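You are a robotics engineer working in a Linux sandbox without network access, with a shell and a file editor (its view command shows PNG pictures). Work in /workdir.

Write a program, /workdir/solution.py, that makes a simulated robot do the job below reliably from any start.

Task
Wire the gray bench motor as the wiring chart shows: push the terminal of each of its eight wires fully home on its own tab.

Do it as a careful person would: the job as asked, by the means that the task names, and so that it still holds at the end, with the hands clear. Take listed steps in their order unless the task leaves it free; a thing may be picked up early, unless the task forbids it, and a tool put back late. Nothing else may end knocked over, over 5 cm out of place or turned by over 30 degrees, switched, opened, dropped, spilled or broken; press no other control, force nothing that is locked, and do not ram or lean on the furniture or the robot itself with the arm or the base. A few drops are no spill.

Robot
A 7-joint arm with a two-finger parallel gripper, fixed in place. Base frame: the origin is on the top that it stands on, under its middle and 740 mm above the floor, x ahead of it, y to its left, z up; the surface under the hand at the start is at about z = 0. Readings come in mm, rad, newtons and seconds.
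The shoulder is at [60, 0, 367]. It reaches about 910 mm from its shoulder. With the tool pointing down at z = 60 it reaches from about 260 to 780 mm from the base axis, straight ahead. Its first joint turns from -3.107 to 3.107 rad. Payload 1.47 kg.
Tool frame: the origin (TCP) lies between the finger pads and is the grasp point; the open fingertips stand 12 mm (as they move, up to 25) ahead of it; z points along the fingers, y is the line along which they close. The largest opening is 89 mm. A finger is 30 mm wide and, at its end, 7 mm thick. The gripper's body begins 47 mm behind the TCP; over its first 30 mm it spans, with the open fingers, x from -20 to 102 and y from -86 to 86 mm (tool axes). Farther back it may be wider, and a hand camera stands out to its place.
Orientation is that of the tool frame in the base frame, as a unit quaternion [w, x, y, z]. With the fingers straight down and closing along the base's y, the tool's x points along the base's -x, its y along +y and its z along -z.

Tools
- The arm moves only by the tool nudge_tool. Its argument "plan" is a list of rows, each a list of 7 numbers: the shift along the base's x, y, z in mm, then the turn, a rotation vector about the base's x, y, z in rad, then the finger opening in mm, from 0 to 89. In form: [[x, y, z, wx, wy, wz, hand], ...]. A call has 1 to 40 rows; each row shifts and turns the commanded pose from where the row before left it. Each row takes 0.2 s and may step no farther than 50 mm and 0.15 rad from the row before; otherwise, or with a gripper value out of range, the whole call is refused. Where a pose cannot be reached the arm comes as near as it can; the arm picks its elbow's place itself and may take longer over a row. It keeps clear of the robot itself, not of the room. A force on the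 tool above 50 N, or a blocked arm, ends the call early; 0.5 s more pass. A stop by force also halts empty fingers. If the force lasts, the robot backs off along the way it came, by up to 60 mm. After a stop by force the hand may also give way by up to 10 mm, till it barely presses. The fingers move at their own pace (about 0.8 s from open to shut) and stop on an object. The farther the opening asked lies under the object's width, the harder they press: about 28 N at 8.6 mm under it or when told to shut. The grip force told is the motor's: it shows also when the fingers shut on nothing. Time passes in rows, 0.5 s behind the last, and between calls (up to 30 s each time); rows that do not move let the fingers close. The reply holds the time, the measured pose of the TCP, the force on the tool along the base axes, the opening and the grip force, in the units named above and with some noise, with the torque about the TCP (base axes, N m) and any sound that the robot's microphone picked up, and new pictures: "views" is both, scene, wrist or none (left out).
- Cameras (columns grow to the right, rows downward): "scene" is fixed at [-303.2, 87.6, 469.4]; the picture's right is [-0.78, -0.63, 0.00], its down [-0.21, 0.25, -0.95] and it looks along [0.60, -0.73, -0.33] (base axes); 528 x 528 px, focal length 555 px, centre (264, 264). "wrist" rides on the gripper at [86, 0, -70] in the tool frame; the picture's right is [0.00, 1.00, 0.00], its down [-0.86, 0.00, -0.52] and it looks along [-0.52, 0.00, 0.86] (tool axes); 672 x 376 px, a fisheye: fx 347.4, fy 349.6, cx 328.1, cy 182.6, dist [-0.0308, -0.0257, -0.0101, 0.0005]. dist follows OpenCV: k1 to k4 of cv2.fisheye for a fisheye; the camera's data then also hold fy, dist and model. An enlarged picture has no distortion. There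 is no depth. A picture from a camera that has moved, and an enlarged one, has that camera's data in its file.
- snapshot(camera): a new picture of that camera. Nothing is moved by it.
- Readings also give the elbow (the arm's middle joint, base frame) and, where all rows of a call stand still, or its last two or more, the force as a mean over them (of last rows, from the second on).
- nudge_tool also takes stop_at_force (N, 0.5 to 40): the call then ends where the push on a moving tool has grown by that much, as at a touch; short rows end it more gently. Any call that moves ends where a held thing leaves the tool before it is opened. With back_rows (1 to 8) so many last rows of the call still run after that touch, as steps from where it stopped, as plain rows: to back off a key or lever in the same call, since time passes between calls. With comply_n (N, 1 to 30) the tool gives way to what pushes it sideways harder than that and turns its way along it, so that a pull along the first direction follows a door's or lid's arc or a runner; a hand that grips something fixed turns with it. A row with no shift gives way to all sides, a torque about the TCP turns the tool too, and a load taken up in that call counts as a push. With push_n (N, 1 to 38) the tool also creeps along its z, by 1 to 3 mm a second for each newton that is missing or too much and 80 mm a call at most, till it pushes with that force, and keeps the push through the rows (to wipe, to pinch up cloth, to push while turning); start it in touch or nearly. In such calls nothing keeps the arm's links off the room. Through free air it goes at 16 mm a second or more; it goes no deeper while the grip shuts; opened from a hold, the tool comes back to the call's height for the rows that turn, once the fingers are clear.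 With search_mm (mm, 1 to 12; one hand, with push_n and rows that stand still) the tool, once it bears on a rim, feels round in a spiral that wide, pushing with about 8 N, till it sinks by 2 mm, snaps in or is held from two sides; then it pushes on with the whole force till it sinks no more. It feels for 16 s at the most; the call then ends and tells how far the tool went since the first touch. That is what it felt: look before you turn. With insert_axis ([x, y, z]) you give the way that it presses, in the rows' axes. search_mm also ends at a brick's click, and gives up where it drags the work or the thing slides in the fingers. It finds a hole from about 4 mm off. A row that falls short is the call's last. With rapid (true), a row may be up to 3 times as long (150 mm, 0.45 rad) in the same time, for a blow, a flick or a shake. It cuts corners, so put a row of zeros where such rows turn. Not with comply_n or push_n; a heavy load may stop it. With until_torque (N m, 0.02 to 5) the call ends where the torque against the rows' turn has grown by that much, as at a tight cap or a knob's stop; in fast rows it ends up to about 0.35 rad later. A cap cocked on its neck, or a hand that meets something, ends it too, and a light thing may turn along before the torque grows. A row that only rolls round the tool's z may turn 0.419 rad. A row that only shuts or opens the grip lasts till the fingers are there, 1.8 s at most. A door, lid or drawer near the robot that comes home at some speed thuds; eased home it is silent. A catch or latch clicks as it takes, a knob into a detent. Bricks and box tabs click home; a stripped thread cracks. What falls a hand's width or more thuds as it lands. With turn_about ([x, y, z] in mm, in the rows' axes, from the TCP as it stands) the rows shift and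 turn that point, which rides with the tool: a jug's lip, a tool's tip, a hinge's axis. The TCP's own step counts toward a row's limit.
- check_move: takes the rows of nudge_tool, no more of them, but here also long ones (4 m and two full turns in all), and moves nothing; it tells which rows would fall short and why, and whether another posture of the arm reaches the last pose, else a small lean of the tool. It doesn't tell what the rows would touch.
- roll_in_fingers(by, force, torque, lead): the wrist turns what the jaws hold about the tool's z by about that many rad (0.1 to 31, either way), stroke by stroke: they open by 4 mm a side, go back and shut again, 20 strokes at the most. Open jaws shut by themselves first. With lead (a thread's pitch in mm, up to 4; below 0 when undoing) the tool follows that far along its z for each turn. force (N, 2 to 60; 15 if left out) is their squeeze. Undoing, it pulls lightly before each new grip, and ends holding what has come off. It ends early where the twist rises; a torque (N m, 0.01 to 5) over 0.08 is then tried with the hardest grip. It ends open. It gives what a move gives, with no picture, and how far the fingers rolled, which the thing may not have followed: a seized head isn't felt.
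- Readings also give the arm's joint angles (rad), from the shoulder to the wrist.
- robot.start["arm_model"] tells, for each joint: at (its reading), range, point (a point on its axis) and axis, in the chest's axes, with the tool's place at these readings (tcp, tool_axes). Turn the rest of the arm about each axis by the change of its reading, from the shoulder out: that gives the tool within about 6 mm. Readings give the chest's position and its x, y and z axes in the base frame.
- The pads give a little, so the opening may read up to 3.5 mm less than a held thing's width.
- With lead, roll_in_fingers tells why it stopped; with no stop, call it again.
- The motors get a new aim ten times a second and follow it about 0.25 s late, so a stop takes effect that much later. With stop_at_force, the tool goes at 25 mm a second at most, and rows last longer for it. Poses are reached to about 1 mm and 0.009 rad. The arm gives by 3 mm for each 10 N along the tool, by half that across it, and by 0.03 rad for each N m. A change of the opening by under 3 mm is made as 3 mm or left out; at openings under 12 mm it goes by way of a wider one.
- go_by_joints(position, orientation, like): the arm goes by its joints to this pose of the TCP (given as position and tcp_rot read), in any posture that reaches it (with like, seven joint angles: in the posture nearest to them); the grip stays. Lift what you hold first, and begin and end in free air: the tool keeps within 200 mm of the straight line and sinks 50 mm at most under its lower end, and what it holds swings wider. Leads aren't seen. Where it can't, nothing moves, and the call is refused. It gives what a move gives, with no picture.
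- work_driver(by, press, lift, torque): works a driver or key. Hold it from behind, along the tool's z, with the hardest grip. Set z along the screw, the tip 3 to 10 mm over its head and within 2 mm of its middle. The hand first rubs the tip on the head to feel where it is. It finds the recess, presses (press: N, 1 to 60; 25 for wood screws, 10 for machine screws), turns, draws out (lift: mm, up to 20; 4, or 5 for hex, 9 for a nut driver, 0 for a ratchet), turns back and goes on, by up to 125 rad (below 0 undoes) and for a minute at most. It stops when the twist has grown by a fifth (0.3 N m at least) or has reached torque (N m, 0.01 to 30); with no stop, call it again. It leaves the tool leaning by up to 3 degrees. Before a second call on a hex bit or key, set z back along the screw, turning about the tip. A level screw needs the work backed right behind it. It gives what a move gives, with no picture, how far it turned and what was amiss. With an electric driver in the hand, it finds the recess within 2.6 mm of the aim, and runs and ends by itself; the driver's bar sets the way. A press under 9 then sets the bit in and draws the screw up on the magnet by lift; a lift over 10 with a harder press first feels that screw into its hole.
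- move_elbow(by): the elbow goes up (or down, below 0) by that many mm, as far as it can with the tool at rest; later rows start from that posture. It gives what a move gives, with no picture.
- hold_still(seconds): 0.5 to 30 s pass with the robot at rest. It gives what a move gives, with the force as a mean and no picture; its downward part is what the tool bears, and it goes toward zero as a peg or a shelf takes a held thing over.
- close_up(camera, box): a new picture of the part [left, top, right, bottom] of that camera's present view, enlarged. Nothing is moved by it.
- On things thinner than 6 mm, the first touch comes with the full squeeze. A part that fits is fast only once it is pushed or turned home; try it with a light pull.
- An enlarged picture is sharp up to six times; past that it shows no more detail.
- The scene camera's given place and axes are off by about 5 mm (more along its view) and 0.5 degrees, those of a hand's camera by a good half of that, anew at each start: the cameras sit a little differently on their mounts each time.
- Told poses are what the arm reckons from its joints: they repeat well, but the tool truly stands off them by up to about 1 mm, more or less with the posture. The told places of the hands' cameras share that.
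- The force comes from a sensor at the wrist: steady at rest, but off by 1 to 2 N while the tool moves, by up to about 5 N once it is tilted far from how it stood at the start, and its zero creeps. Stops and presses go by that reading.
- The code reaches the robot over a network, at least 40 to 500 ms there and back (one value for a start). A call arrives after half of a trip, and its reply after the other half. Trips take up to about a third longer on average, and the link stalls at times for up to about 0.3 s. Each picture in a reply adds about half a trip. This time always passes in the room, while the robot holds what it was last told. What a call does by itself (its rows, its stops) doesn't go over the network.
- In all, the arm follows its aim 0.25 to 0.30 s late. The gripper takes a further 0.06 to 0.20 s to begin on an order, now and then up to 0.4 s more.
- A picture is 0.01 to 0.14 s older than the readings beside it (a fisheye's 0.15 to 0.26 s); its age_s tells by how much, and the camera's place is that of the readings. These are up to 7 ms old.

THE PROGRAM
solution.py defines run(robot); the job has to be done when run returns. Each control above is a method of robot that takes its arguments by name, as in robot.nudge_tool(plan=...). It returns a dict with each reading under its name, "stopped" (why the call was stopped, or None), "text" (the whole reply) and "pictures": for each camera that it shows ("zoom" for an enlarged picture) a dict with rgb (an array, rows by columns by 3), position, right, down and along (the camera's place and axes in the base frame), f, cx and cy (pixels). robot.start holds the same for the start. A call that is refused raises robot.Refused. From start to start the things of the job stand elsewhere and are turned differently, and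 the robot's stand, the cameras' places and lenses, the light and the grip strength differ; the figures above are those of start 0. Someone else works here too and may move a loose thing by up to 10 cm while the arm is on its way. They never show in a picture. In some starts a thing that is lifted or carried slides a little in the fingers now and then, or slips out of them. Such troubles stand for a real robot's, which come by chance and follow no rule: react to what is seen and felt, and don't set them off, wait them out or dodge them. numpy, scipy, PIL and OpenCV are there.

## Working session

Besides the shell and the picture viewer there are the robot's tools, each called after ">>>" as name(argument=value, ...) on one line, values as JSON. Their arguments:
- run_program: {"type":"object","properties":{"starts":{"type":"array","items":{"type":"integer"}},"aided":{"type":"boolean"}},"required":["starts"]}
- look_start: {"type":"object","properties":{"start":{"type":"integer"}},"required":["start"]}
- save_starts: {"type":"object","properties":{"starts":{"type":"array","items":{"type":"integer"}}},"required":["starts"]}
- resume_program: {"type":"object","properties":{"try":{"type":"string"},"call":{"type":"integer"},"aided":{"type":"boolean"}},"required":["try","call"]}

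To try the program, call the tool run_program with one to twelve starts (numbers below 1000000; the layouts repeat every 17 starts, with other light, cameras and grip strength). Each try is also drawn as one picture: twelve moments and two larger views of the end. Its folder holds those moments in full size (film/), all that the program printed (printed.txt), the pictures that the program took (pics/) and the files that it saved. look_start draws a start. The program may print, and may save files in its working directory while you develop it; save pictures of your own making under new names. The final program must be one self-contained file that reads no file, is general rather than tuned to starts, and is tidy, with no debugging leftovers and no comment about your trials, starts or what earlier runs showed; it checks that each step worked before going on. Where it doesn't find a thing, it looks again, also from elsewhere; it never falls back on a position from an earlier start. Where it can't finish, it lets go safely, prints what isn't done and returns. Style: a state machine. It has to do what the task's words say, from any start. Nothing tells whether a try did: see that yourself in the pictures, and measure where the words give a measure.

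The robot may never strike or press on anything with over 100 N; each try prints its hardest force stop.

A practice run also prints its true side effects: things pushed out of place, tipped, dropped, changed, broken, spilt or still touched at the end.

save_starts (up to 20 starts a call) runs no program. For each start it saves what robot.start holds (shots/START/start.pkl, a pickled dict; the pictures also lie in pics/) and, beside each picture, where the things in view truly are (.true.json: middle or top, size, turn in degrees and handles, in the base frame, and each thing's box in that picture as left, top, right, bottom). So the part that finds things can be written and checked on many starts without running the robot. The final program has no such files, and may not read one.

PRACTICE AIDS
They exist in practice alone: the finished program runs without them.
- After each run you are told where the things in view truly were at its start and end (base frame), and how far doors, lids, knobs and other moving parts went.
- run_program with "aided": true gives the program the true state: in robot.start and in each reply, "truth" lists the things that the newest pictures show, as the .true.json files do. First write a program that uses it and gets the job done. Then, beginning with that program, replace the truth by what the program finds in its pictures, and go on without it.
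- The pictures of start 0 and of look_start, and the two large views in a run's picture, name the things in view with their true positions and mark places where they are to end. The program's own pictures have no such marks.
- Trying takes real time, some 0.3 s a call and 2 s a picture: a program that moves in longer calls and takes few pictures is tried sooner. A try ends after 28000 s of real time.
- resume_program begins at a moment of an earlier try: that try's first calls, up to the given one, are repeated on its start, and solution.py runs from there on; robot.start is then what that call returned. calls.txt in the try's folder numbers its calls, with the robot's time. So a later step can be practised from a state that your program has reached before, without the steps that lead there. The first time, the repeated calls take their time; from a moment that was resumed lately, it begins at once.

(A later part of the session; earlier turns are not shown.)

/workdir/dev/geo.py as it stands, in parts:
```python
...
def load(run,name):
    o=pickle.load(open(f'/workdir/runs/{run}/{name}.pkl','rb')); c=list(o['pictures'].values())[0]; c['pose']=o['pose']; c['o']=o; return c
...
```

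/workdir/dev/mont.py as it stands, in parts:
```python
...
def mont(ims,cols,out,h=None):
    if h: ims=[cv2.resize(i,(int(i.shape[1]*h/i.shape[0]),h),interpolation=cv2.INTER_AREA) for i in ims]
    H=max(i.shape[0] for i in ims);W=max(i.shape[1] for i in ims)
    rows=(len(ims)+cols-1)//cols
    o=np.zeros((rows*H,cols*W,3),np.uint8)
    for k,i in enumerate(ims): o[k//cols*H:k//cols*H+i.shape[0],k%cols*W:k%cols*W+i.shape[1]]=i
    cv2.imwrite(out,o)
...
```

```bash
cd /workdir && ls && ls dev runs && cat dev/base.py && cat dev/exp.py && cat dev/geo.py dev/fit0.py dev/show.py dev/mont.py
```

```text
dev
pics
runs
shots
solution.py
start0
v
dev:
base.py
cal0.npy
cal0.py
cal1.py
exp.py
fit0.py
geo.py
mont.py
show.py

runs:
002_start10
003_start0
004_start0
005_start0
006_start0
007_start0
008_start0
009_start0
010_start0
011_start0
012_start0
013_start15
014_start10
014_start14
014_start2
014_start4
014_start6
014_start9
import numpy as np, cv2, pickle, os, sys, time
from scipy.spatial.transform import Rotation as Rot

def quat_R(q): return Rot.from_quat([q[1],q[2],q[3],q[0]]).as_matrix()
def R_quat(R):
    q=Rot.from_matrix(R).as_quat(); return [float(q[3]),float(q[0]),float(q[1]),float(q[2])]
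DOWN=np.diag([-1.,1,-1])
def toolR(yaw,tilt=0.):
    # yaw: heading of the tool's -x; tilt>0: fingers point toward the heading
    return Rot.from_euler('z',yaw,degrees=True).as_matrix()@Rot.from_euler('y',-tilt,degrees=True).as_matrix()@DOWN
class A:
    def __init__(s,robot):
        s.r=robot; s.last=robot.start; s.p=np.array(s.last['position'],float); s.R=quat_R(s.last['tcp_rot']); s.w=89.; s.log={}
    def rows(s,p,R,w,step=45,turn=0.14):
        d=np.array(p,float)-s.p; rv=Rot.from_matrix(R@s.R.T).as_rotvec()
        n=int(max(1,np.ceil(np.linalg.norm(d)/step),np.ceil(np.linalg.norm(rv)/turn)))
        return [[*map(float,d/n),*map(float,rv/n),float(w)]]*n
    def go(s,p=None,R=None,w=None,step=45,turn=0.14,extra=0,**k):
        p=s.p if p is None else np.array(p,float); R=s.R if R is None else R; w=s.w if w is None else w
        rows=s.rows(p,R,w,step,turn)+[[0,0,0,0,0,0,float(w)]]*extra
        for i in range(0,len(rows),40):
            s.last=s.r.nudge_tool(plan=rows[i:i+40],**k)
            if s.last['stopped']: break
        s.p,s.R,s.w=p,R,w
        l=s.last
        print('go',np.round(p,1),'->',l['position'],np.round(Rot.from_matrix(quat_R(l['tcp_rot'])@R.T).as_rotvec(),3),l['ft_force'],l['width'],l['grip_force'],(l['stopped'] or '')[:60])
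        if l['stopped']:

            s.p=np.array(l['position'],float); s.R=quat_R(l['tcp_rot'])
        return s.last
    def snap(s,name,cam='wrist'):
        o=s.r.snapshot(camera=cam); s.keep(name,o); return o['pictures'][cam]
    def zoom(s,name,box,cam='wrist'):
        W,H=(672,376) if cam=='wrist' else (528,528)
        box=np.clip(box,0,[W,H,W,H])
        o=s.r.close_up(camera=cam,box=[int(b) for b in box]); s.keep(name,o); return o['pictures']['zoom']
    def keep(s,name,o):
        o=dict(o); o['pose']={k:v for k,v in s.last.items() if k!='pictures'}
        pickle.dump(o,open(name+'.pkl','wb'))
def project(c,P):
    P=np.asarray(P,float)-c['position']; x=P@c['right']; y=P@c['down']; z=P@c['along']
    if c.get('model')=='fisheye':
        r=np.hypot(x,y)+1e-12; t=np.arctan2(r,z); k=c['dist']; td=t*(1+k[0]*t**2+k[1]*t**4+k[2]*t**6+k[3]*t**8)
        return np.stack([c['cx']+c['f']*td*x/r,c['cy']+c['fy']*td*y/r],-1)
    return np.stack([c['cx']+c['f']*x/z,c['cy']+c.get('fy',c['f'])*y/z],-1)
def hd(deg): return np.array([np.cos(np.radians(deg)),np.sin(np.radians(deg)),0.])
def hold(a,t=0.8):
    a.last=l=a.r.hold_still(seconds=t)
    print('  hold',l['position'],np.round(Rot.from_matrix(quat_R(l['tcp_rot'])@a.R.T).as_rotvec(),3),l.get('mean force'),l['ft_torque'],l['width'],l['grip_force'])
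def camof(a):
    R=quat_R(a.last['tcp_rot']); c=dict(a.r.start['pictures'].get('wrist',{})) if 0 else dict(f=347.4,fy=349.6,cx=328.1,cy=182.6,dist=[-0.0308,-0.0257,-0.0101,0.0005],model='fisheye')
    c.update(position=np.array(a.last['position'])+R@[86,0,-70],right=R@[0,1,0],down=R@[-.856,0,-.517],along=R@[-.517,0,.856]); return c
def look(a,name,P,h):
    u,v=project(camof(a),P); v=min(v,370); m=min(h,376-v)
    return a.zoom(name,[u-h,v-m,u+h,v+m])
SC=dict(position=np.array([-303.2,87.6,469.4]),right=np.array([-0.7765,-0.6301,0.0]),down=np.array([-0.2056,0.2534,-0.9453]),along=np.array([0.5956,-0.734,-0.3263]),f=555.,cx=264.,cy=264.)
def side(a,name,P,h=60):
    u,v=project(SC,P); return a.zoom(name,[u-h,v-h,u+h,v+h],'scene')
def truth(a,n):
    o=a.r.snapshot(camera='scene')
    t=[t for t in o['truth'] if t['name']==n+' spade terminal']
    if not t:
        o=a.r.snapshot(camera='wrist'); t=[t for t in o['truth'] if t['name']==n+' spade terminal']
    t=t[0]
    print('TRUTH',n,t['centre'],t['yaw'],t['tilt'])
    return np.array([*t['centre'][:2],0.]),(t['yaw']+90+180)%360-180
TAB=dict(yellow=(45,56),brown=(15,56),red=(-15,56),orange=(-45,56),black=(58,98),white=(28,98),blue=(-2,98),green=(-34,98))
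def over(a,name):
    a.go([a.p[0],a.p[1],max(a.p[2],150)])
    a.go([170,-505,230],toolR(0,-20),w=89); hold(a,.5)
    look(a,name,[160,-505,0],190)
    side(a,name+'s',[190,-505,40],105)
def drag(a,n,to,turn=0):
    T,H=truth(a,n); B=T+5.5*hd(H)
    G=B+[-7,0,0]
    a.go(G+[0,0,60],toolR(0),w=2)
    a.go(G+[0,0,35])
    a.go(G+[0,0,26],step=.6,stop_at_force=3)
    a.go(a.p+[0,0,-1.5]); hold(a,.5)
    a.go(a.p+[*(np.array(to)-B[:2]),0],toolR(turn),step=5); 
    truth(a,n)
    a.go(a.p+[0,0,30]); hold(a,1)
    truth(a,n)
def plug(a,n,prot):
    T,H=truth(a,n); G=T-(prot-13.5)*hd(H)
    a.go(G+[0,0,90],toolR(H),w=19); hold(a,.5)
    look(a,n+'_h',T,70)
    a.go(G+[0,0,28],step=15)
    a.go(G+[0,0,22],step=.5,stop_at_force=3)
    a.go(a.p+[0,0,.6]); hold(a,.5)
    look(a,n+'_g',T,50)
    a.go(w=0)
    a.go(a.p+[0,0,25]); hold(a,.5)
    look(a,n+'_l',a.p+a.R@[-10,0,21],50)
    y,z=TAB[n]; home=np.array([259.5-prot,-505+y,z+22.5])
    a.go([min(a.p[0],180),a.p[1],z+50],step=25)
    a.go([185,home[1],z+50],toolR(0),step=25,turn=.12)
    a.go(home+[-22,0,25]); hold(a,.5); look(a,n+'_a',a.p+a.R@[-20,0,21],56)
    a.go(home+[-16,0,0],step=10); hold(a,.6)
    look(a,n+'_p',a.p+a.R@[-20,0,21],56)
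    side(a,n+'_ps',a.p,70)
    a.go(a.p+(home+[-16,0,0]-a.last['position'])*[0,1,1]+[16,0,0],step=2)
    for i in range(8):
        l=a.last; F=np.array(l['ft_force'])
        if 'heard' in l['text']: print('HEARD',l.get('heard'),l['ft_torque']); break
        if F[0]<-26: break
        e=Rot.from_matrix(toolR(0)@quat_R(l['tcp_rot']).T)
        a.go(a.p+[3.5,.3*F[1],.2*F[2]],e.as_matrix()@a.R,step=1.5)
    a.go(a.last['position'],toolR(0),step=4)
    a.go(a.p+[-3,0,0])
    a.go(a.p+[3,0,0],w=18,extra=1)
    a.go(a.p+[-3,0,12],step=6)
    a.go(a.p+[-30,0,20]); hold(a,.5)
    look(a,n+'_d',home+[prot-10,0,-22.5],56)
    truth(a,n)
def pinch(a,n,to,turn,h,w):
    T,H=truth(a,n); yaw=H-90*np.sign(H)
    R=toolR(yaw,4); off=np.array([-7,0,24.3])
    P=lambda T,z,R:np.array([T[0],T[1],z])-R@off
    a.go(P(T,35,R),R,w=35)
    a.go(P(T,10,R))
    a.go(P(T,h,R),step=2); hold(a,.5)
    look(a,n+'_f0',T,70)
    a.go(w=w); hold(a,.5)
    look(a,n+'_f1',T,70)
    a.go(P(T,h+12,R),step=5); truth(a,n)
    side(a,n+'_f2',T,30)
    R=toolR(yaw+turn,4)
    a.go(P(to,h+12,R),R,step=10,turn=.08)
    a.go(P(to,h+.5,R),step=4); truth(a,n)
    a.go(w=33)
    a.go(a.p+[0,0,35]); hold(a,1)
    truth(a,n)
def motor_truth(robot):
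    T={t['name']:t for t in robot.start['truth']}
    w=np.array(max(T['white motor wire']['corners'],key=lambda p:p[2])); r=np.array(max(T['red motor wire']['corners'],key=lambda p:p[2]))
    d=w-r; H=round(np.degrees(np.arctan2(d[1],d[0]))-90)
    o=w-4.5*hd(H)-82.5*hd(H+90); o[2]=0
    return T,H,(lambda X,Y,Z:o+X*hd(H)+Y*hd(H+90)+[0,0,Z])
def camof(a):
    R=quat_R(a.last['tcp_rot']); c=dict(a.r.start['pictures']['wrist'])
    c.update(position=np.array(a.last['position'])+R@[86,0,-70],right=R@[0,1,0],down=R@[-.856,0,-.517],along=R@[-.517,0,.856]); return c
import sys; sys.path.insert(0,'/workdir/dev')
from base import *
def load(run,name):
    o=pickle.load(open(f'/workdir/runs/{run}/{name}.pkl','rb')); c=list(o['pictures'].values())[0]; c['pose']=o['pose']; c['o']=o; return c
def ray(c,uv):
    x=(uv[0]-c['cx'])/c['f']; y=(uv[1]-c['cy'])/c.get('fy',c['f'])
    d=c['right']*x+c['down']*y+c['along']; return c['position'],d/np.linalg.norm(d)
def tri(obs):
    A=np.zeros((3,3));b=np.zeros(3)
    for c,uv in obs:
        o,d=ray(c,uv); M=np.eye(3)-np.outer(d,d); A+=M;b+=M@o
    P=np.linalg.solve(A,b); return P.round(1),[(project(c,P)-uv).round(1).tolist() for c,uv in obs]
def plane(c,uv,n,p0):
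    o,d=ray(c,uv); n=np.array(n,float); return o+d*((np.array(p0)-o)@n)/(d@n)
from geo import *
from scipy import ndimage as ndi
from scipy.optimize import least_squares
def box(x0,x1,y0,y1,z0,z1): return np.array([[x,y,z] for x in (x0,x1) for y in (y0,y1) for z in (z0,z1)],float)
def silhouette(uvs,hidden=(),gap=3.,margin=1.5):
    hulls=[cv2.convexHull(uv.astype(np.float32),returnPoints=False)[:,0] for uv in list(uvs)+list(hidden)]
    alluv=list(uvs)+list(hidden)
    planes=[]
    for uv,h in zip(alluv,hulls):
        a=uv[h]; e=np.roll(a,-1,0)-a; n=np.stack([e[:,1],-e[:,0]],1); n/=np.linalg.norm(n,axis=1)[:,None]+1e-12
        if ((a-a.mean(0))*n).sum()<0: n=-n
        planes.append((n,(n*a).sum(1)))
    I,J,T,N=[],[],[],[]; off=0
    for k,uv in enumerate(uvs):
        h=hulls[k]
        for i,j,n in zip(h,np.roll(h,-1),planes[k][0]):
            L=np.linalg.norm(uv[j]-uv[i]); m=int(L/gap)
            if m<2: continue
            t=(np.arange(1,m))/m; p=uv[i]+t[:,None]*(uv[j]-uv[i]); ok=np.ones(len(t),bool)
            for q,(pn,pd) in enumerate(planes):
                if q!=k: ok&=(p@pn.T-pd).max(1)>margin
            I+=[i+off]*ok.sum();J+=[j+off]*ok.sum();T+=list(t[ok]);N+=[n]*ok.sum()
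        off+=len(uv)
    return np.array(I),np.array(J),np.array(T)[:,None],np.array(N)
def edges(F,p,n,reach):
    s=np.arange(-reach,reach+.01,.5); q=p[:,None]+s[None,:,None]*n[:,None]
    v=ndi.map_coordinates(F,[q[...,1]-.5,q[...,0]-.5],order=1,mode='nearest')
    g=-ndi.gaussian_filter1d(v,1.5,axis=1,order=1,mode='nearest')
    k=np.clip(g.argmax(1),1,len(s)-2); r=np.arange(len(p))
    a,b,c=g[r,k-1],g[r,k],g[r,k+1]
    d=np.clip((a-c)/(2*(a-2*b+c)-1e-9),-1,1)
    return s[k]+d*.5,b*2
def corrected(c,h):
    M=np.stack([c['right'],c['down'],c['along']],1); d=dict(c)
    d['position']=c['position']+M@h[:3]; M=M@Rot.from_rotvec(h[3:6]).as_matrix()
    d['right'],d['down'],d['along']=M.T; return d
import sys; sys.path.insert(0,'/workdir/dev')
from geo import *
from mont import mont
ims=[]
for n in sys.argv[4:]:
    i=load(sys.argv[1],n)['rgb'][...,::-1].copy(); cv2.putText(i,n,(4,20),0,.8,(255,0,255),2); ims.append(i)
mont(ims,int(sys.argv[2]),'/workdir/v/a.png',int(sys.argv[3]))
import sys,cv2,numpy as np
def mont(ims,cols,out,h=None):
    if h: ims=[cv2.resize(i,(int(i.shape[1]*h/i.shape[0]),h),interpolation=cv2.INTER_AREA) for i in ims]
    H=max(i.shape[0] for i in ims);W=max(i.shape[1] for i in ims)
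    rows=(len(ims)+cols-1)//cols
    o=np.zeros((rows*H,cols*W,3),np.uint8)
    for k,i in enumerate(ims): o[k//cols*H:k//cols*H+i.shape[0],k%cols*W:k%cols*W+i.shape[1]]=i
    cv2.imwrite(out,o)
if __name__=='__main__':
    ims=[]
    for f in sys.argv[4:]:
        i=cv2.imread(f); cv2.putText(i,f.split('/')[-1][:-4],(4,16),0,.6,(255,0,255),1); ims.append(i)
    mont(ims,int(sys.argv[2]),sys.argv[1],int(sys.argv[3]))
```

```bash
cd /workdir && cat dev/cal1.py; ls runs/014_start4; tail -60 solution.py
```

```text
from fit0 import *
from mont import mont
cams=[load('007_start0',f'b{i}z') for i in range(5)]+[load('006_start0',n) for n in ('z7','z9','z10')]
def model(x):
    c=x[0:24].reshape(8,3); pw,ph,pt,tl,tw,tt=x[24:30]; S=[]
    for p in c:
        S.append(box(0,pt,-pw,pw,-ph,ph)+p)
        S.append(np.vstack([box(-tl+1.2,0,-tw,tw,-tt,tt),box(-tl,-tl+.01,-tw+1,tw-1,-tt*.5,tt*.5)])+p)
    S.append(box(.3,pt,0,30,-1.7,1.7)+c[5])
    return S
x=np.r_[np.array([[258.1,-549.4,52.8],[258.2,-519.4,52.8],[258.1,-489.4,52.9],[258.1,-459.4,53],[259.6,-538.4,93.8],[259,-506.8,94],[259,-477,94],[259,-447,94]]).ravel(),6,4,.8,9,3.2,.5,0,np.zeros(6*len(cams))]
H=lambda x,k:x[31+6*k:37+6*k]
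for it,reach in enumerate((6,6,4,3,2,2)):
    obs=[];ims=[]
    for k,c in enumerate(cams):
        rgb=c['rgb'].astype(float); F=(rgb[...,0]+rgb[...,1])/2-rgb[...,2]
        cc=corrected(c,H(x,k)); S=model(x); uvs=[project(cc,s) for s in S]
        I,J,T,N=silhouette(uvs,gap=2); V=np.vstack(S); p=project(cc,V[I]*(1-T)+V[J]*T)
        d,g=edges(F,p,N,reach*max(1,c['f']/900)); ok=(g>7)&(I<len(V)-8)
        obs.append((c,I[ok],J[ok],T[ok],N[ok],(p+d[:,None]*N)[ok]))
        im=cv2.resize(c['rgb'][...,::-1],None,fx=2,fy=2)
        for q in p: cv2.circle(im,tuple(np.round(q*2+.5).astype(int)),0,(255,0,0))
        ims.append(im)
    def res(x,split=False):
        V=np.vstack(model(x))
        r=[((project(corrected(c,H(x,k)),V[I]*(1-T)+V[J]*T)-q)*N).sum(1)+x[30] for k,(c,I,J,T,N,q) in enumerate(obs)]
        return r if split else np.concatenate(r+[(x[31:].reshape(-1,6)/[30,30,30,.1,.1,.1]).ravel(),[(x[10]-x[1]-90)*10]])
    x=least_squares(res,x,loss='soft_l1',f_scale=.3,x_scale='jac',max_nfev=15).x
    print([round(float(np.median(abs(r))),2) for r in res(x,True)])
np.set_printoptions(suppress=True,precision=2)
print(x[:24].reshape(8,3));print(x[24:31]); print(x[31:].reshape(-1,6)*[1,1,1,57.3,57.3,57.3])
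for k,c in enumerate(cams):
    cc=corrected(c,H(x,k)); B=np.array([258,-500,73.])
    f=lambda c:np.array([(B-c['position'])@c[a] for a in ('right','down','along')])
    print(f(c),f(c)-f(cc))
mont([ims[3][300:1200],ims[9][:900]],2,'/workdir/v/a.png',700)
black.pkl
blue.pkl
board.pkl
brown.pkl
calls.txt
chart.pkl
chart0.pkl
film
film.png
fing17.pkl
fing89.pkl
green.pkl
orange.pkl
over.pkl
over0.pkl
pics
printed.txt
red.pkl
solution.py
white.pkl
yellow.pkl
        l=a.last; F=np.array(l['ft_force'])
        if 'heard' in l['text']: print('HEARD',l.get('heard'),l['ft_torque']); break
        if F[0]<-26: break
        e=Rot.from_matrix(toolR(0)@quat_R(l['tcp_rot']).T)
        a.go(a.p+[3.5,.3*F[1],.2*F[2]],e.as_matrix()@a.R,step=1.5)
    a.go(a.last['position'],toolR(0),step=4)
    a.go(a.p+[-3,0,0])
    a.go(a.p+[3,0,0],w=18,extra=1)
    a.go(a.p+[-3,0,12],step=6)
    a.go(a.p+[-30,0,20]); hold(a,.5)
    look(a,n+'_d',home+[prot-10,0,-22.5],56)
    truth(a,n)
def pinch(a,n,to,turn,h,w):
    T,H=truth(a,n); yaw=H-90*np.sign(H)
    R=toolR(yaw,4); off=np.array([-7,0,24.3])
    P=lambda T,z,R:np.array([T[0],T[1],z])-R@off
    a.go(P(T,35,R),R,w=35)
    a.go(P(T,10,R))
    a.go(P(T,h,R),step=2); hold(a,.5)
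    look(a,n+'_f0',T,70)
    a.go(w=w); hold(a,.5)
    look(a,n+'_f1',T,70)
    a.go(P(T,h+12,R),step=5); truth(a,n)
    side(a,n+'_f2',T,30)
    R=toolR(yaw+turn,4)
    a.go(P(to,h+12,R),R,step=10,turn=.08)
    a.go(P(to,h+.5,R),step=4); truth(a,n)
    a.go(w=33)
    a.go(a.p+[0,0,35]); hold(a,1)
    truth(a,n)
def motor_truth(robot):
    T={t['name']:t for t in robot.start['truth']}
    w=np.array(max(T['white motor wire']['corners'],key=lambda p:p[2])); r=np.array(max(T['red motor wire']['corners'],key=lambda p:p[2]))
    d=w-r; H=round(np.degrees(np.arctan2(d[1],d[0]))-90)
    o=w-4.5*hd(H)-82.5*hd(H+90); o[2]=0
    return T,H,(lambda X,Y,Z:o+X*hd(H)+Y*hd(H+90)+[0,0,Z])
def camof(a):
    R=quat_R(a.last['tcp_rot']); c=dict(a.r.start['pictures']['wrist'])
    c.update(position=np.array(a.last['position'])+R@[86,0,-70],right=R@[0,1,0],down=R@[-.856,0,-.517],along=R@[-.517,0,.856]); return c
def run(robot):
    a=A(robot); T,H,M=motor_truth(robot)
    a.go(M(-200,0,300),toolR(H,45)); hold(a,.5)
    a.snap('chart0'); look(a,'chart',M(190,0,270),150)
    a.go(M(-90,0,230),toolR(H,-20)); hold(a,.6)
    a.snap('over0'); look(a,'over',M(-100,0,0),190)
    a.zoom('fing89',[328-200,200,328+200,376])
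    a.go(M(-75,0,130),toolR(H,0))
    a.go(M(-45,0,100),toolR(H,0)); hold(a,.6)
    look(a,'board',M(0,0,77),135)
    a.go(M(-100,0,110),w=17)
    for n in ('orange','brown','yellow','black','green'):
        t=T[n+' spade terminal']; P=np.array(t['centre']); h=H+(t['yaw']+90-H+180)%360-180
        if n=='black': a.go(M(-110,0,100),toolR(H))
        a.go(P-11*hd(h)+[0,0,70],toolR(h)); hold(a,.6); print(a.last['joint angles'],a.last['elbow'])
        look(a,n,P,45)
        if n=='orange': look(a,'red',T['red spade terminal']['centre'],45)
        if n=='yellow': look(a,'blue',T['blue spade terminal']['centre'],45); a.zoom('fing17',[328-85,195,328+85,365])
        if n=='black': look(a,'white',T['white spade terminal']['centre'],45)
    for y in (-90,-110,-130):
        a.go(M(-95,75,45),toolR(H+y)); print(a.last['joint angles'],a.last['elbow'],a.last['text'].split('\n')[-1])
```

```bash
cd /workdir && python dev/show.py 014_start4 3 560 chart over board fing89 fing17 orange && cp v/a.png v/a1.png && python dev/show.py 014_start6 3 560 chart over board black white green && cp v/a.png v/a2.png
```

```text
(no output)
```

View /workdir/v/a1.png

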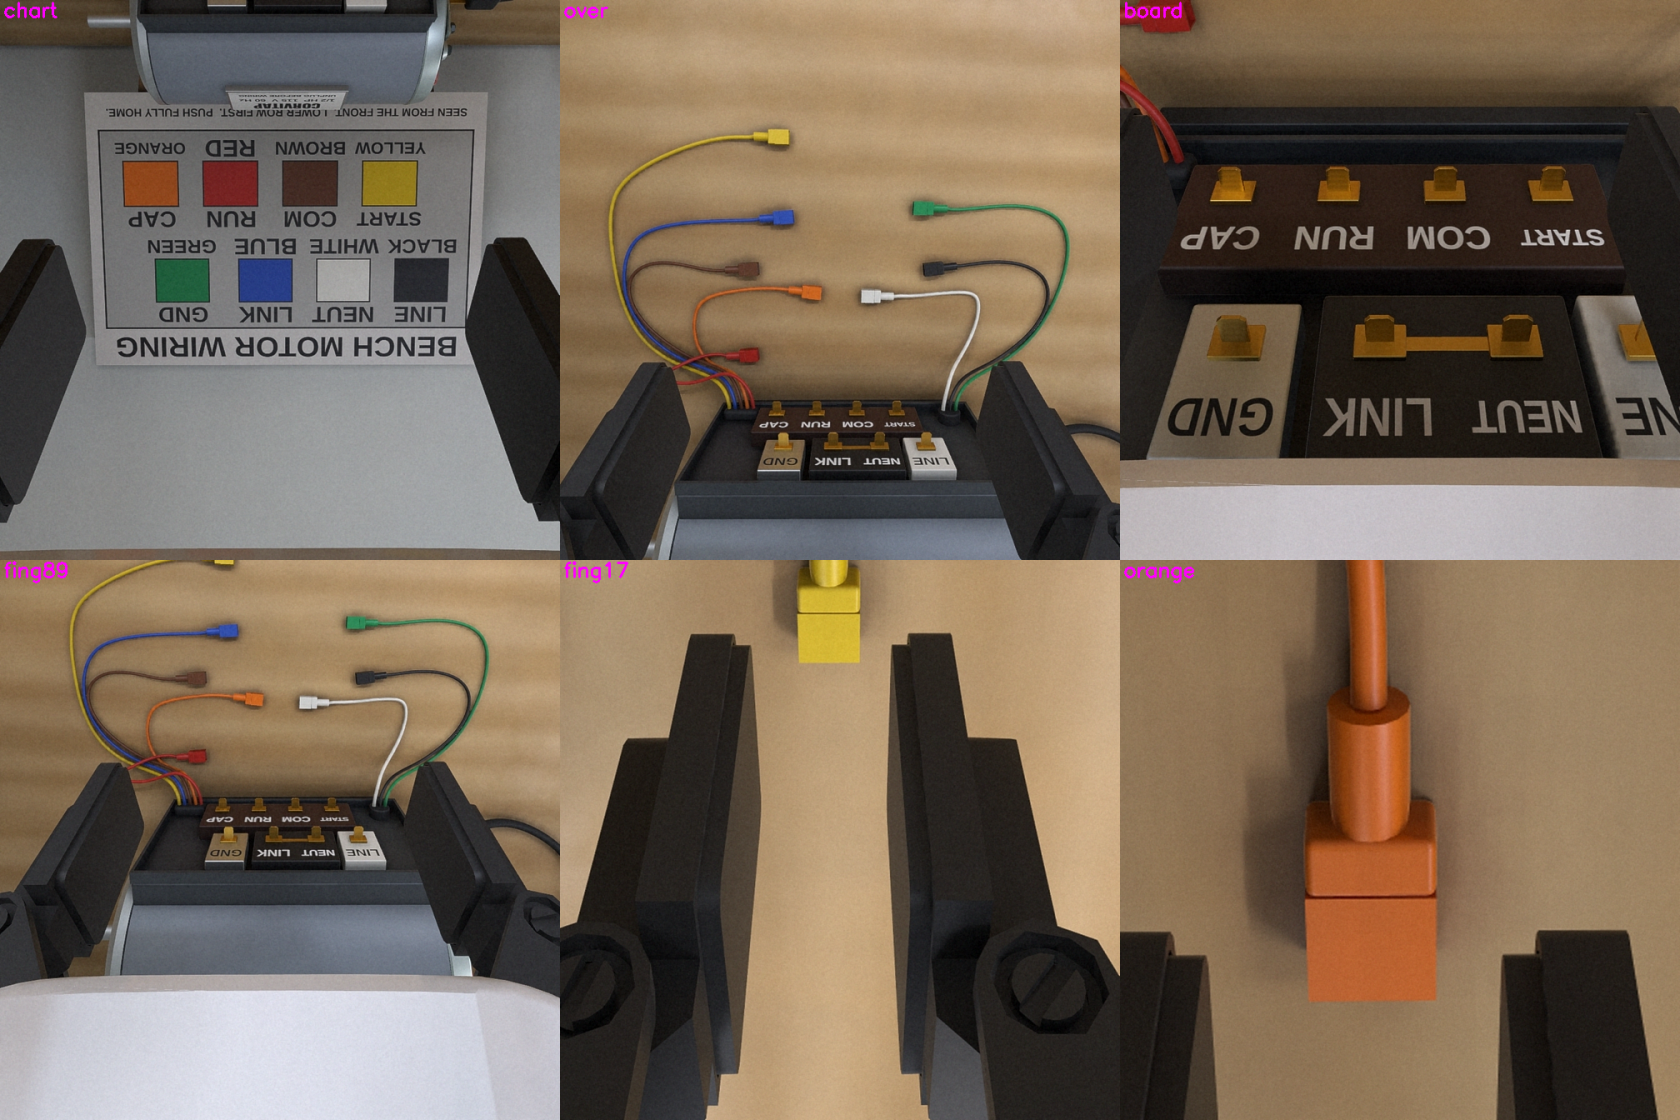

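View /workdir/v/a2.png

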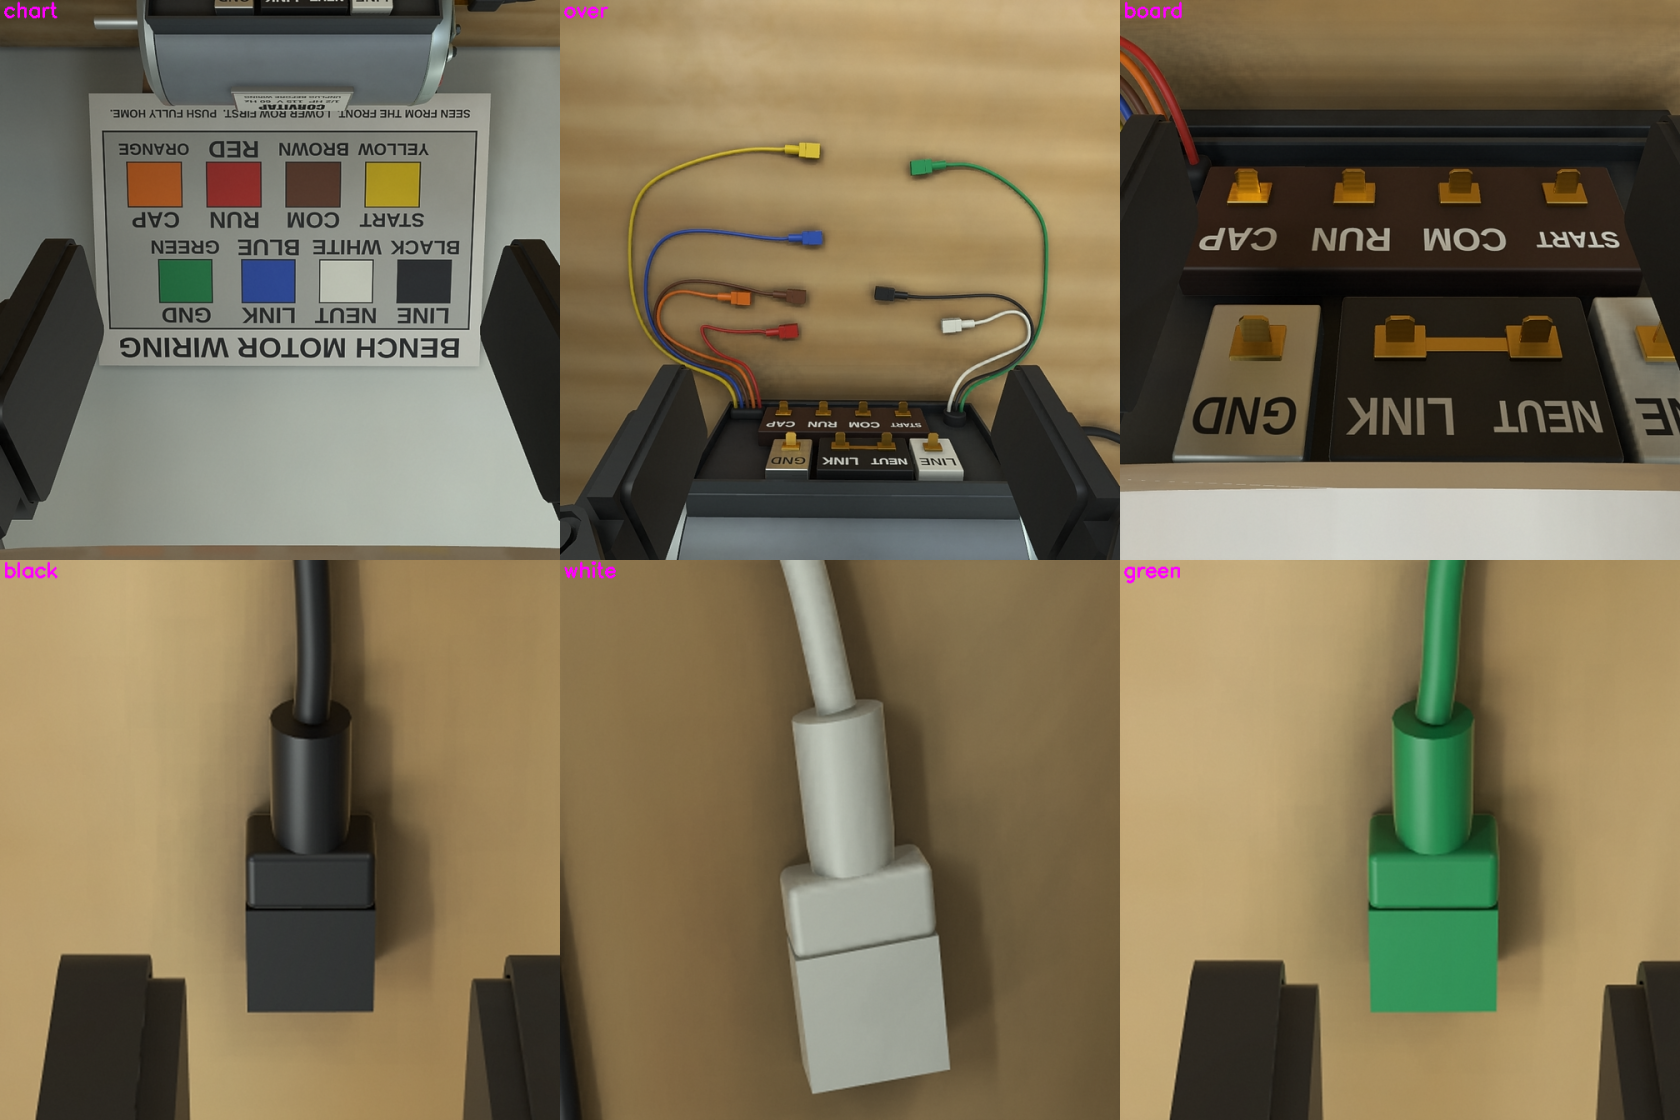

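```bash
cd /workdir && python - <<'E'
import pickle,sys,numpy as np,cv2
sys.path.insert(0,'dev')
from mont import mont
ims=[]
for s in (1,2,9,13):
    o=pickle.load(open(f'shots/{s}/start.pkl','rb'))
    a=o['pictures']['scene']['rgb'][...,::-1]; b=o['pictures']['wrist']['rgb'][...,::-1]
    ims.append(np.hstack([cv2.resize(a,(376,376),interpolation=cv2.INTER_AREA),b]))
mont(ims,2,'v/a.png',320)
print(o.keys()); print(o['arm_model']); print({k:v for k,v in o['pictures']['wrist'].items() if k!='rgb'})
for s in range(17):
    o=pickle.load(open(f'shots/{s}/start.pkl','rb')); print(s,o['position'],o['joint angles'],o['chest position'])
E
```

```text
dict_keys(['stopped', 'text', 'time_s', 'position', 'tcp_rot', 'ft_force', 'ft_torque', 'width', 'grip_force', 'joint angles', 'elbow', 'chest position', 'chest axes', 'pictures', 'arm_model'])
{'at': [-1.30882, -0.33179, 0.08954, 2.0834, 0.0295, 1.38823, 1.91114], 'range': [[-3.05433, 3.05433], [-2.02458, 2.05949], [-3.05433, 3.05433], [-0.05236, 3.15905], [-3.05433, 3.05433], [-1.65806, 3.10669], [-3.05433, 3.05433]], 'point': [[60.0, 0.0, 0.0], [60.0, 0.0, 0.0], [35.3, 92.2, 277.1], [52.6, 45.6, 294.1], [172.2, -284.2, 308.3], [172.2, -284.2, 308.3], [197.7, -355.9, 211.3]], 'axis': [[0.0, 0.0, 1.0], [0.9659, 0.259, 0.0], [-0.0844, 0.3146, 0.9455], [0.9401, 0.3397, -0.0291], [0.3292, -0.9267, -0.1811], [0.9423, 0.3348, -0.0002], [0.0, -0.0005, -1.0]], 'slides': [False, False, False, False, False, False, False], 'tcp': [197.7, -355.9, 61.5], 'tool_axes': [[-1.0, -0.001, 0.0], [-0.001, 1.0, -0.0005], [0.0, -0.0005, -1.0]]}
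{'position': array([ 111.7, -356.8,  498.1]), 'right': array([-7.0e-04,  1.0e+00, -1.9e-03]), 'down': array([0.8559, 0.0016, 0.5171]), 'along': array([ 0.5171, -0.0013, -0.8559]), 'f': 347.4, 'cx': 328.1, 'cy': 182.6, 'fy': 349.6, 'dist': array([-0.0308, -0.0257, -0.0101,  0.0005]), 'model': 'fisheye', 'age_s': 0.249}
0 [175.2, -424.8, 445.2] [-1.346, -0.127, 0.038, 1.84, 0.002, 1.431, 1.831] [0.0, 0.0, 366.8]
1 [465.5, -201.3, 374.1] [-0.6, -0.086, 0.134, 1.998, 0.012, 1.227, 2.67] [-0.1, -0.1, 367.0]
2 [238.9, 311.2, 405.7] [0.873, -0.415, 0.145, 2.215, 0.059, 1.337, -2.147] [-0.1, 0.2, 367.1]
3 [-14.3, -521.9, 428.4] [-1.67, 0.169, -0.047, 1.543, 0.007, 1.429, 1.422] [0.1, 0.0, 366.9]
4 [138.4, -384.5, 430.2] [-1.468, -0.295, 0.084, 2.046, 0.024, 1.389, 1.749] [-0.2, 0.3, 367.1]
5 [270.3, -333.8, 430.3] [-1.056, -0.288, 0.038, 2.04, 0.014, 1.388, 2.119] [-0.1, -0.0, 367.1]
6 [180.7, -438.8, 366.8] [-1.318, -0.072, 0.016, 2.005, 0.0, 1.208, 1.838] [0.2, -0.2, 366.9]
7 [-8.6, -415.7, 368.6] [-1.81, -0.187, 0.07, 2.121, 0.014, 1.206, 1.395] [0.1, 0.1, 366.9]
8 [132.9, -510.3, 388.4] [-1.4, 0.122, -0.031, 1.717, 0.005, 1.299, 1.707] [-0.0, 0.1, 367.1]
9 [411.4, -196.9, 437.8] [-0.829, -0.269, 0.272, 1.99, 0.072, 1.41, 2.564] [-0.1, -0.1, 366.9]
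10 [184.1, 304.4, 430.8] [1.021, -0.515, 0.124, 2.218, 0.061, 1.435, -2.025] [-0.1, 0.2, 367.1]
11 [469.9, 253.8, 439.6] [0.449, 0.012, 0.106, 1.703, -0.002, 1.426, -2.583] [0.1, -0.0, 367.1]
12 [100.8, -343.2, 423.7] [-1.574, -0.454, 0.096, 2.194, 0.042, 1.401, 1.646] [0.1, 0.2, 366.9]
13 [197.8, -355.9, 428.4] [-1.309, -0.332, 0.089, 2.084, 0.03, 1.388, 1.911] [0.0, 0.1, 367.0]
14 [335.3, -298.9, 434.7] [-0.773, -0.246, -0.045, 1.99, -0.012, 1.398, 2.325] [0.1, 0.1, 367.0]
15 [-93.6, -416.9, 432.2] [-1.972, -0.117, 0.045, 1.868, 0.003, 1.393, 1.211] [0.0, -0.1, 366.9]
16 [-90.7, -382.0, 356.8] [-2.042, -0.216, 0.087, 2.182, 0.019, 1.175, 1.176] [0.1, -0.0, 367.0]
```

View /workdir/v/a.png

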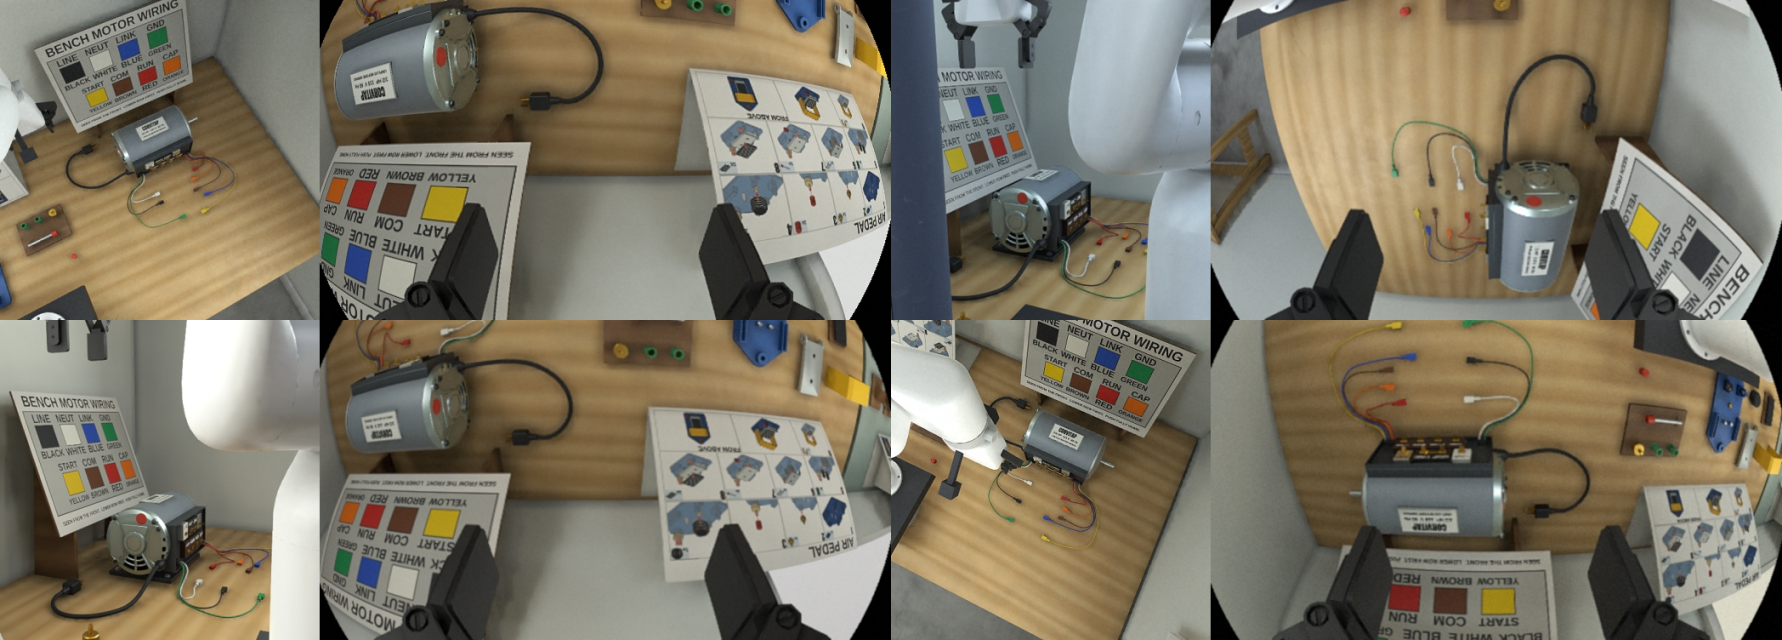

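```bash
cd /workdir && python dev/show.py 005_start0 4 430 g0 g1 g2 g3 && python - <<'E'
import sys; sys.path.insert(0,'/workdir/dev')
from geo import *
for n in ('g0','g1','g2','g3'):
    c=load('005_start0',n); print(c['pose']['position'],c['pose']['tcp_rot'],c['pose']['width'],c['f'])
import json,glob
print(open(glob.glob('/workdir/shots/4/pics/*scene.true.json')[0]).read()[:1500])
E
```

```text
[-60.1, -260.7, 380.3] [0.0, -0.301, 0.954, 0.0] 10.7 1046.6
[-60.1, -260.7, 380.3] [0.0, -0.301, 0.954, 0.0] 10.7 2930.3
[-60.6, -261.7, 380.8] [0.0, 0.887, -0.461, 0.001] 10.7 1046.6
[-60.6, -261.7, 380.8] [0.0, 0.887, -0.461, 0.001] 10.7 2930.3
{"time_s": 0.0, "things": [{"name": "white motor wire", "centre": [258.0, -361.0, 12.0], "corners": [[230.0, -341.0, 2.0], [231.0, -408.0, 3.0], [314.0, -373.0, 44.0], [262.0, -339.0, 3.0]], "top_z": 44.0, "box": [221, 245, 266, 289]}, {"name": "white spade terminal", "centre": [231.0, -422.0, 3.0], "size": [11.0, 7.0, 27.0], "yaw": 178.0, "tilt": 90, "foot_top_z": [0.0, 7.0], "box": [240, 288, 251, 302]}, {"name": "black motor wire", "centre": [252.0, -317.0, 9.0], "corners": [[206.0, -356.0, 3.0], [314.0, -368.0, 44.0], [277.0, -302.0, 2.0], [216.0, -283.0, 1.0]], "top_z": 44.0, "box": [199, 233, 265, 275]}, {"name": "black spade terminal", "centre": [207.0, -370.0, 3.0], "size": [11.0, 7.0, 27.0], "yaw": -173.0, "tilt": 90, "foot_top_z": [0.0, 7.0], "box": [215, 274, 227, 287]}, {"name": "green motor wire", "centre": [226.0, -307.0, 8.0], "corners": [[168.0, -275.0, 1.0], [159.0, -367.0, 3.0], [314.0, -363.0, 44.0], [276.0, -294.0, 2.0]], "top_z": 44.0, "box": [178, 232, 263, 292]}, {"name": "green spade terminal", "centre": [159.0, -380.0, 3.0], "size": [11.0, 7.0, 27.0], "yaw": 179.0, "tilt": 90, "foot_top_z": [0.0, 7.0], "box":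 [197, 291, 208, 305]}, {"name": "red motor wire", "centre": [293.0, -564.0, 22.0], "corners": [[292.0, -600.0, 22.0], [294.0, -601.0, 24.0], [314.0, -522.0, 40.0], [298.0, -528.0, 36.0]], "top_z": 40.0, "box": [304, 308, 327, 351]}, {"name": "red spade terminal", "centre": [284.0, -538.0, 3.0], "size": [11.0, 7.0, 27.0], "yaw": 4.0, "tilt": 90, "
```

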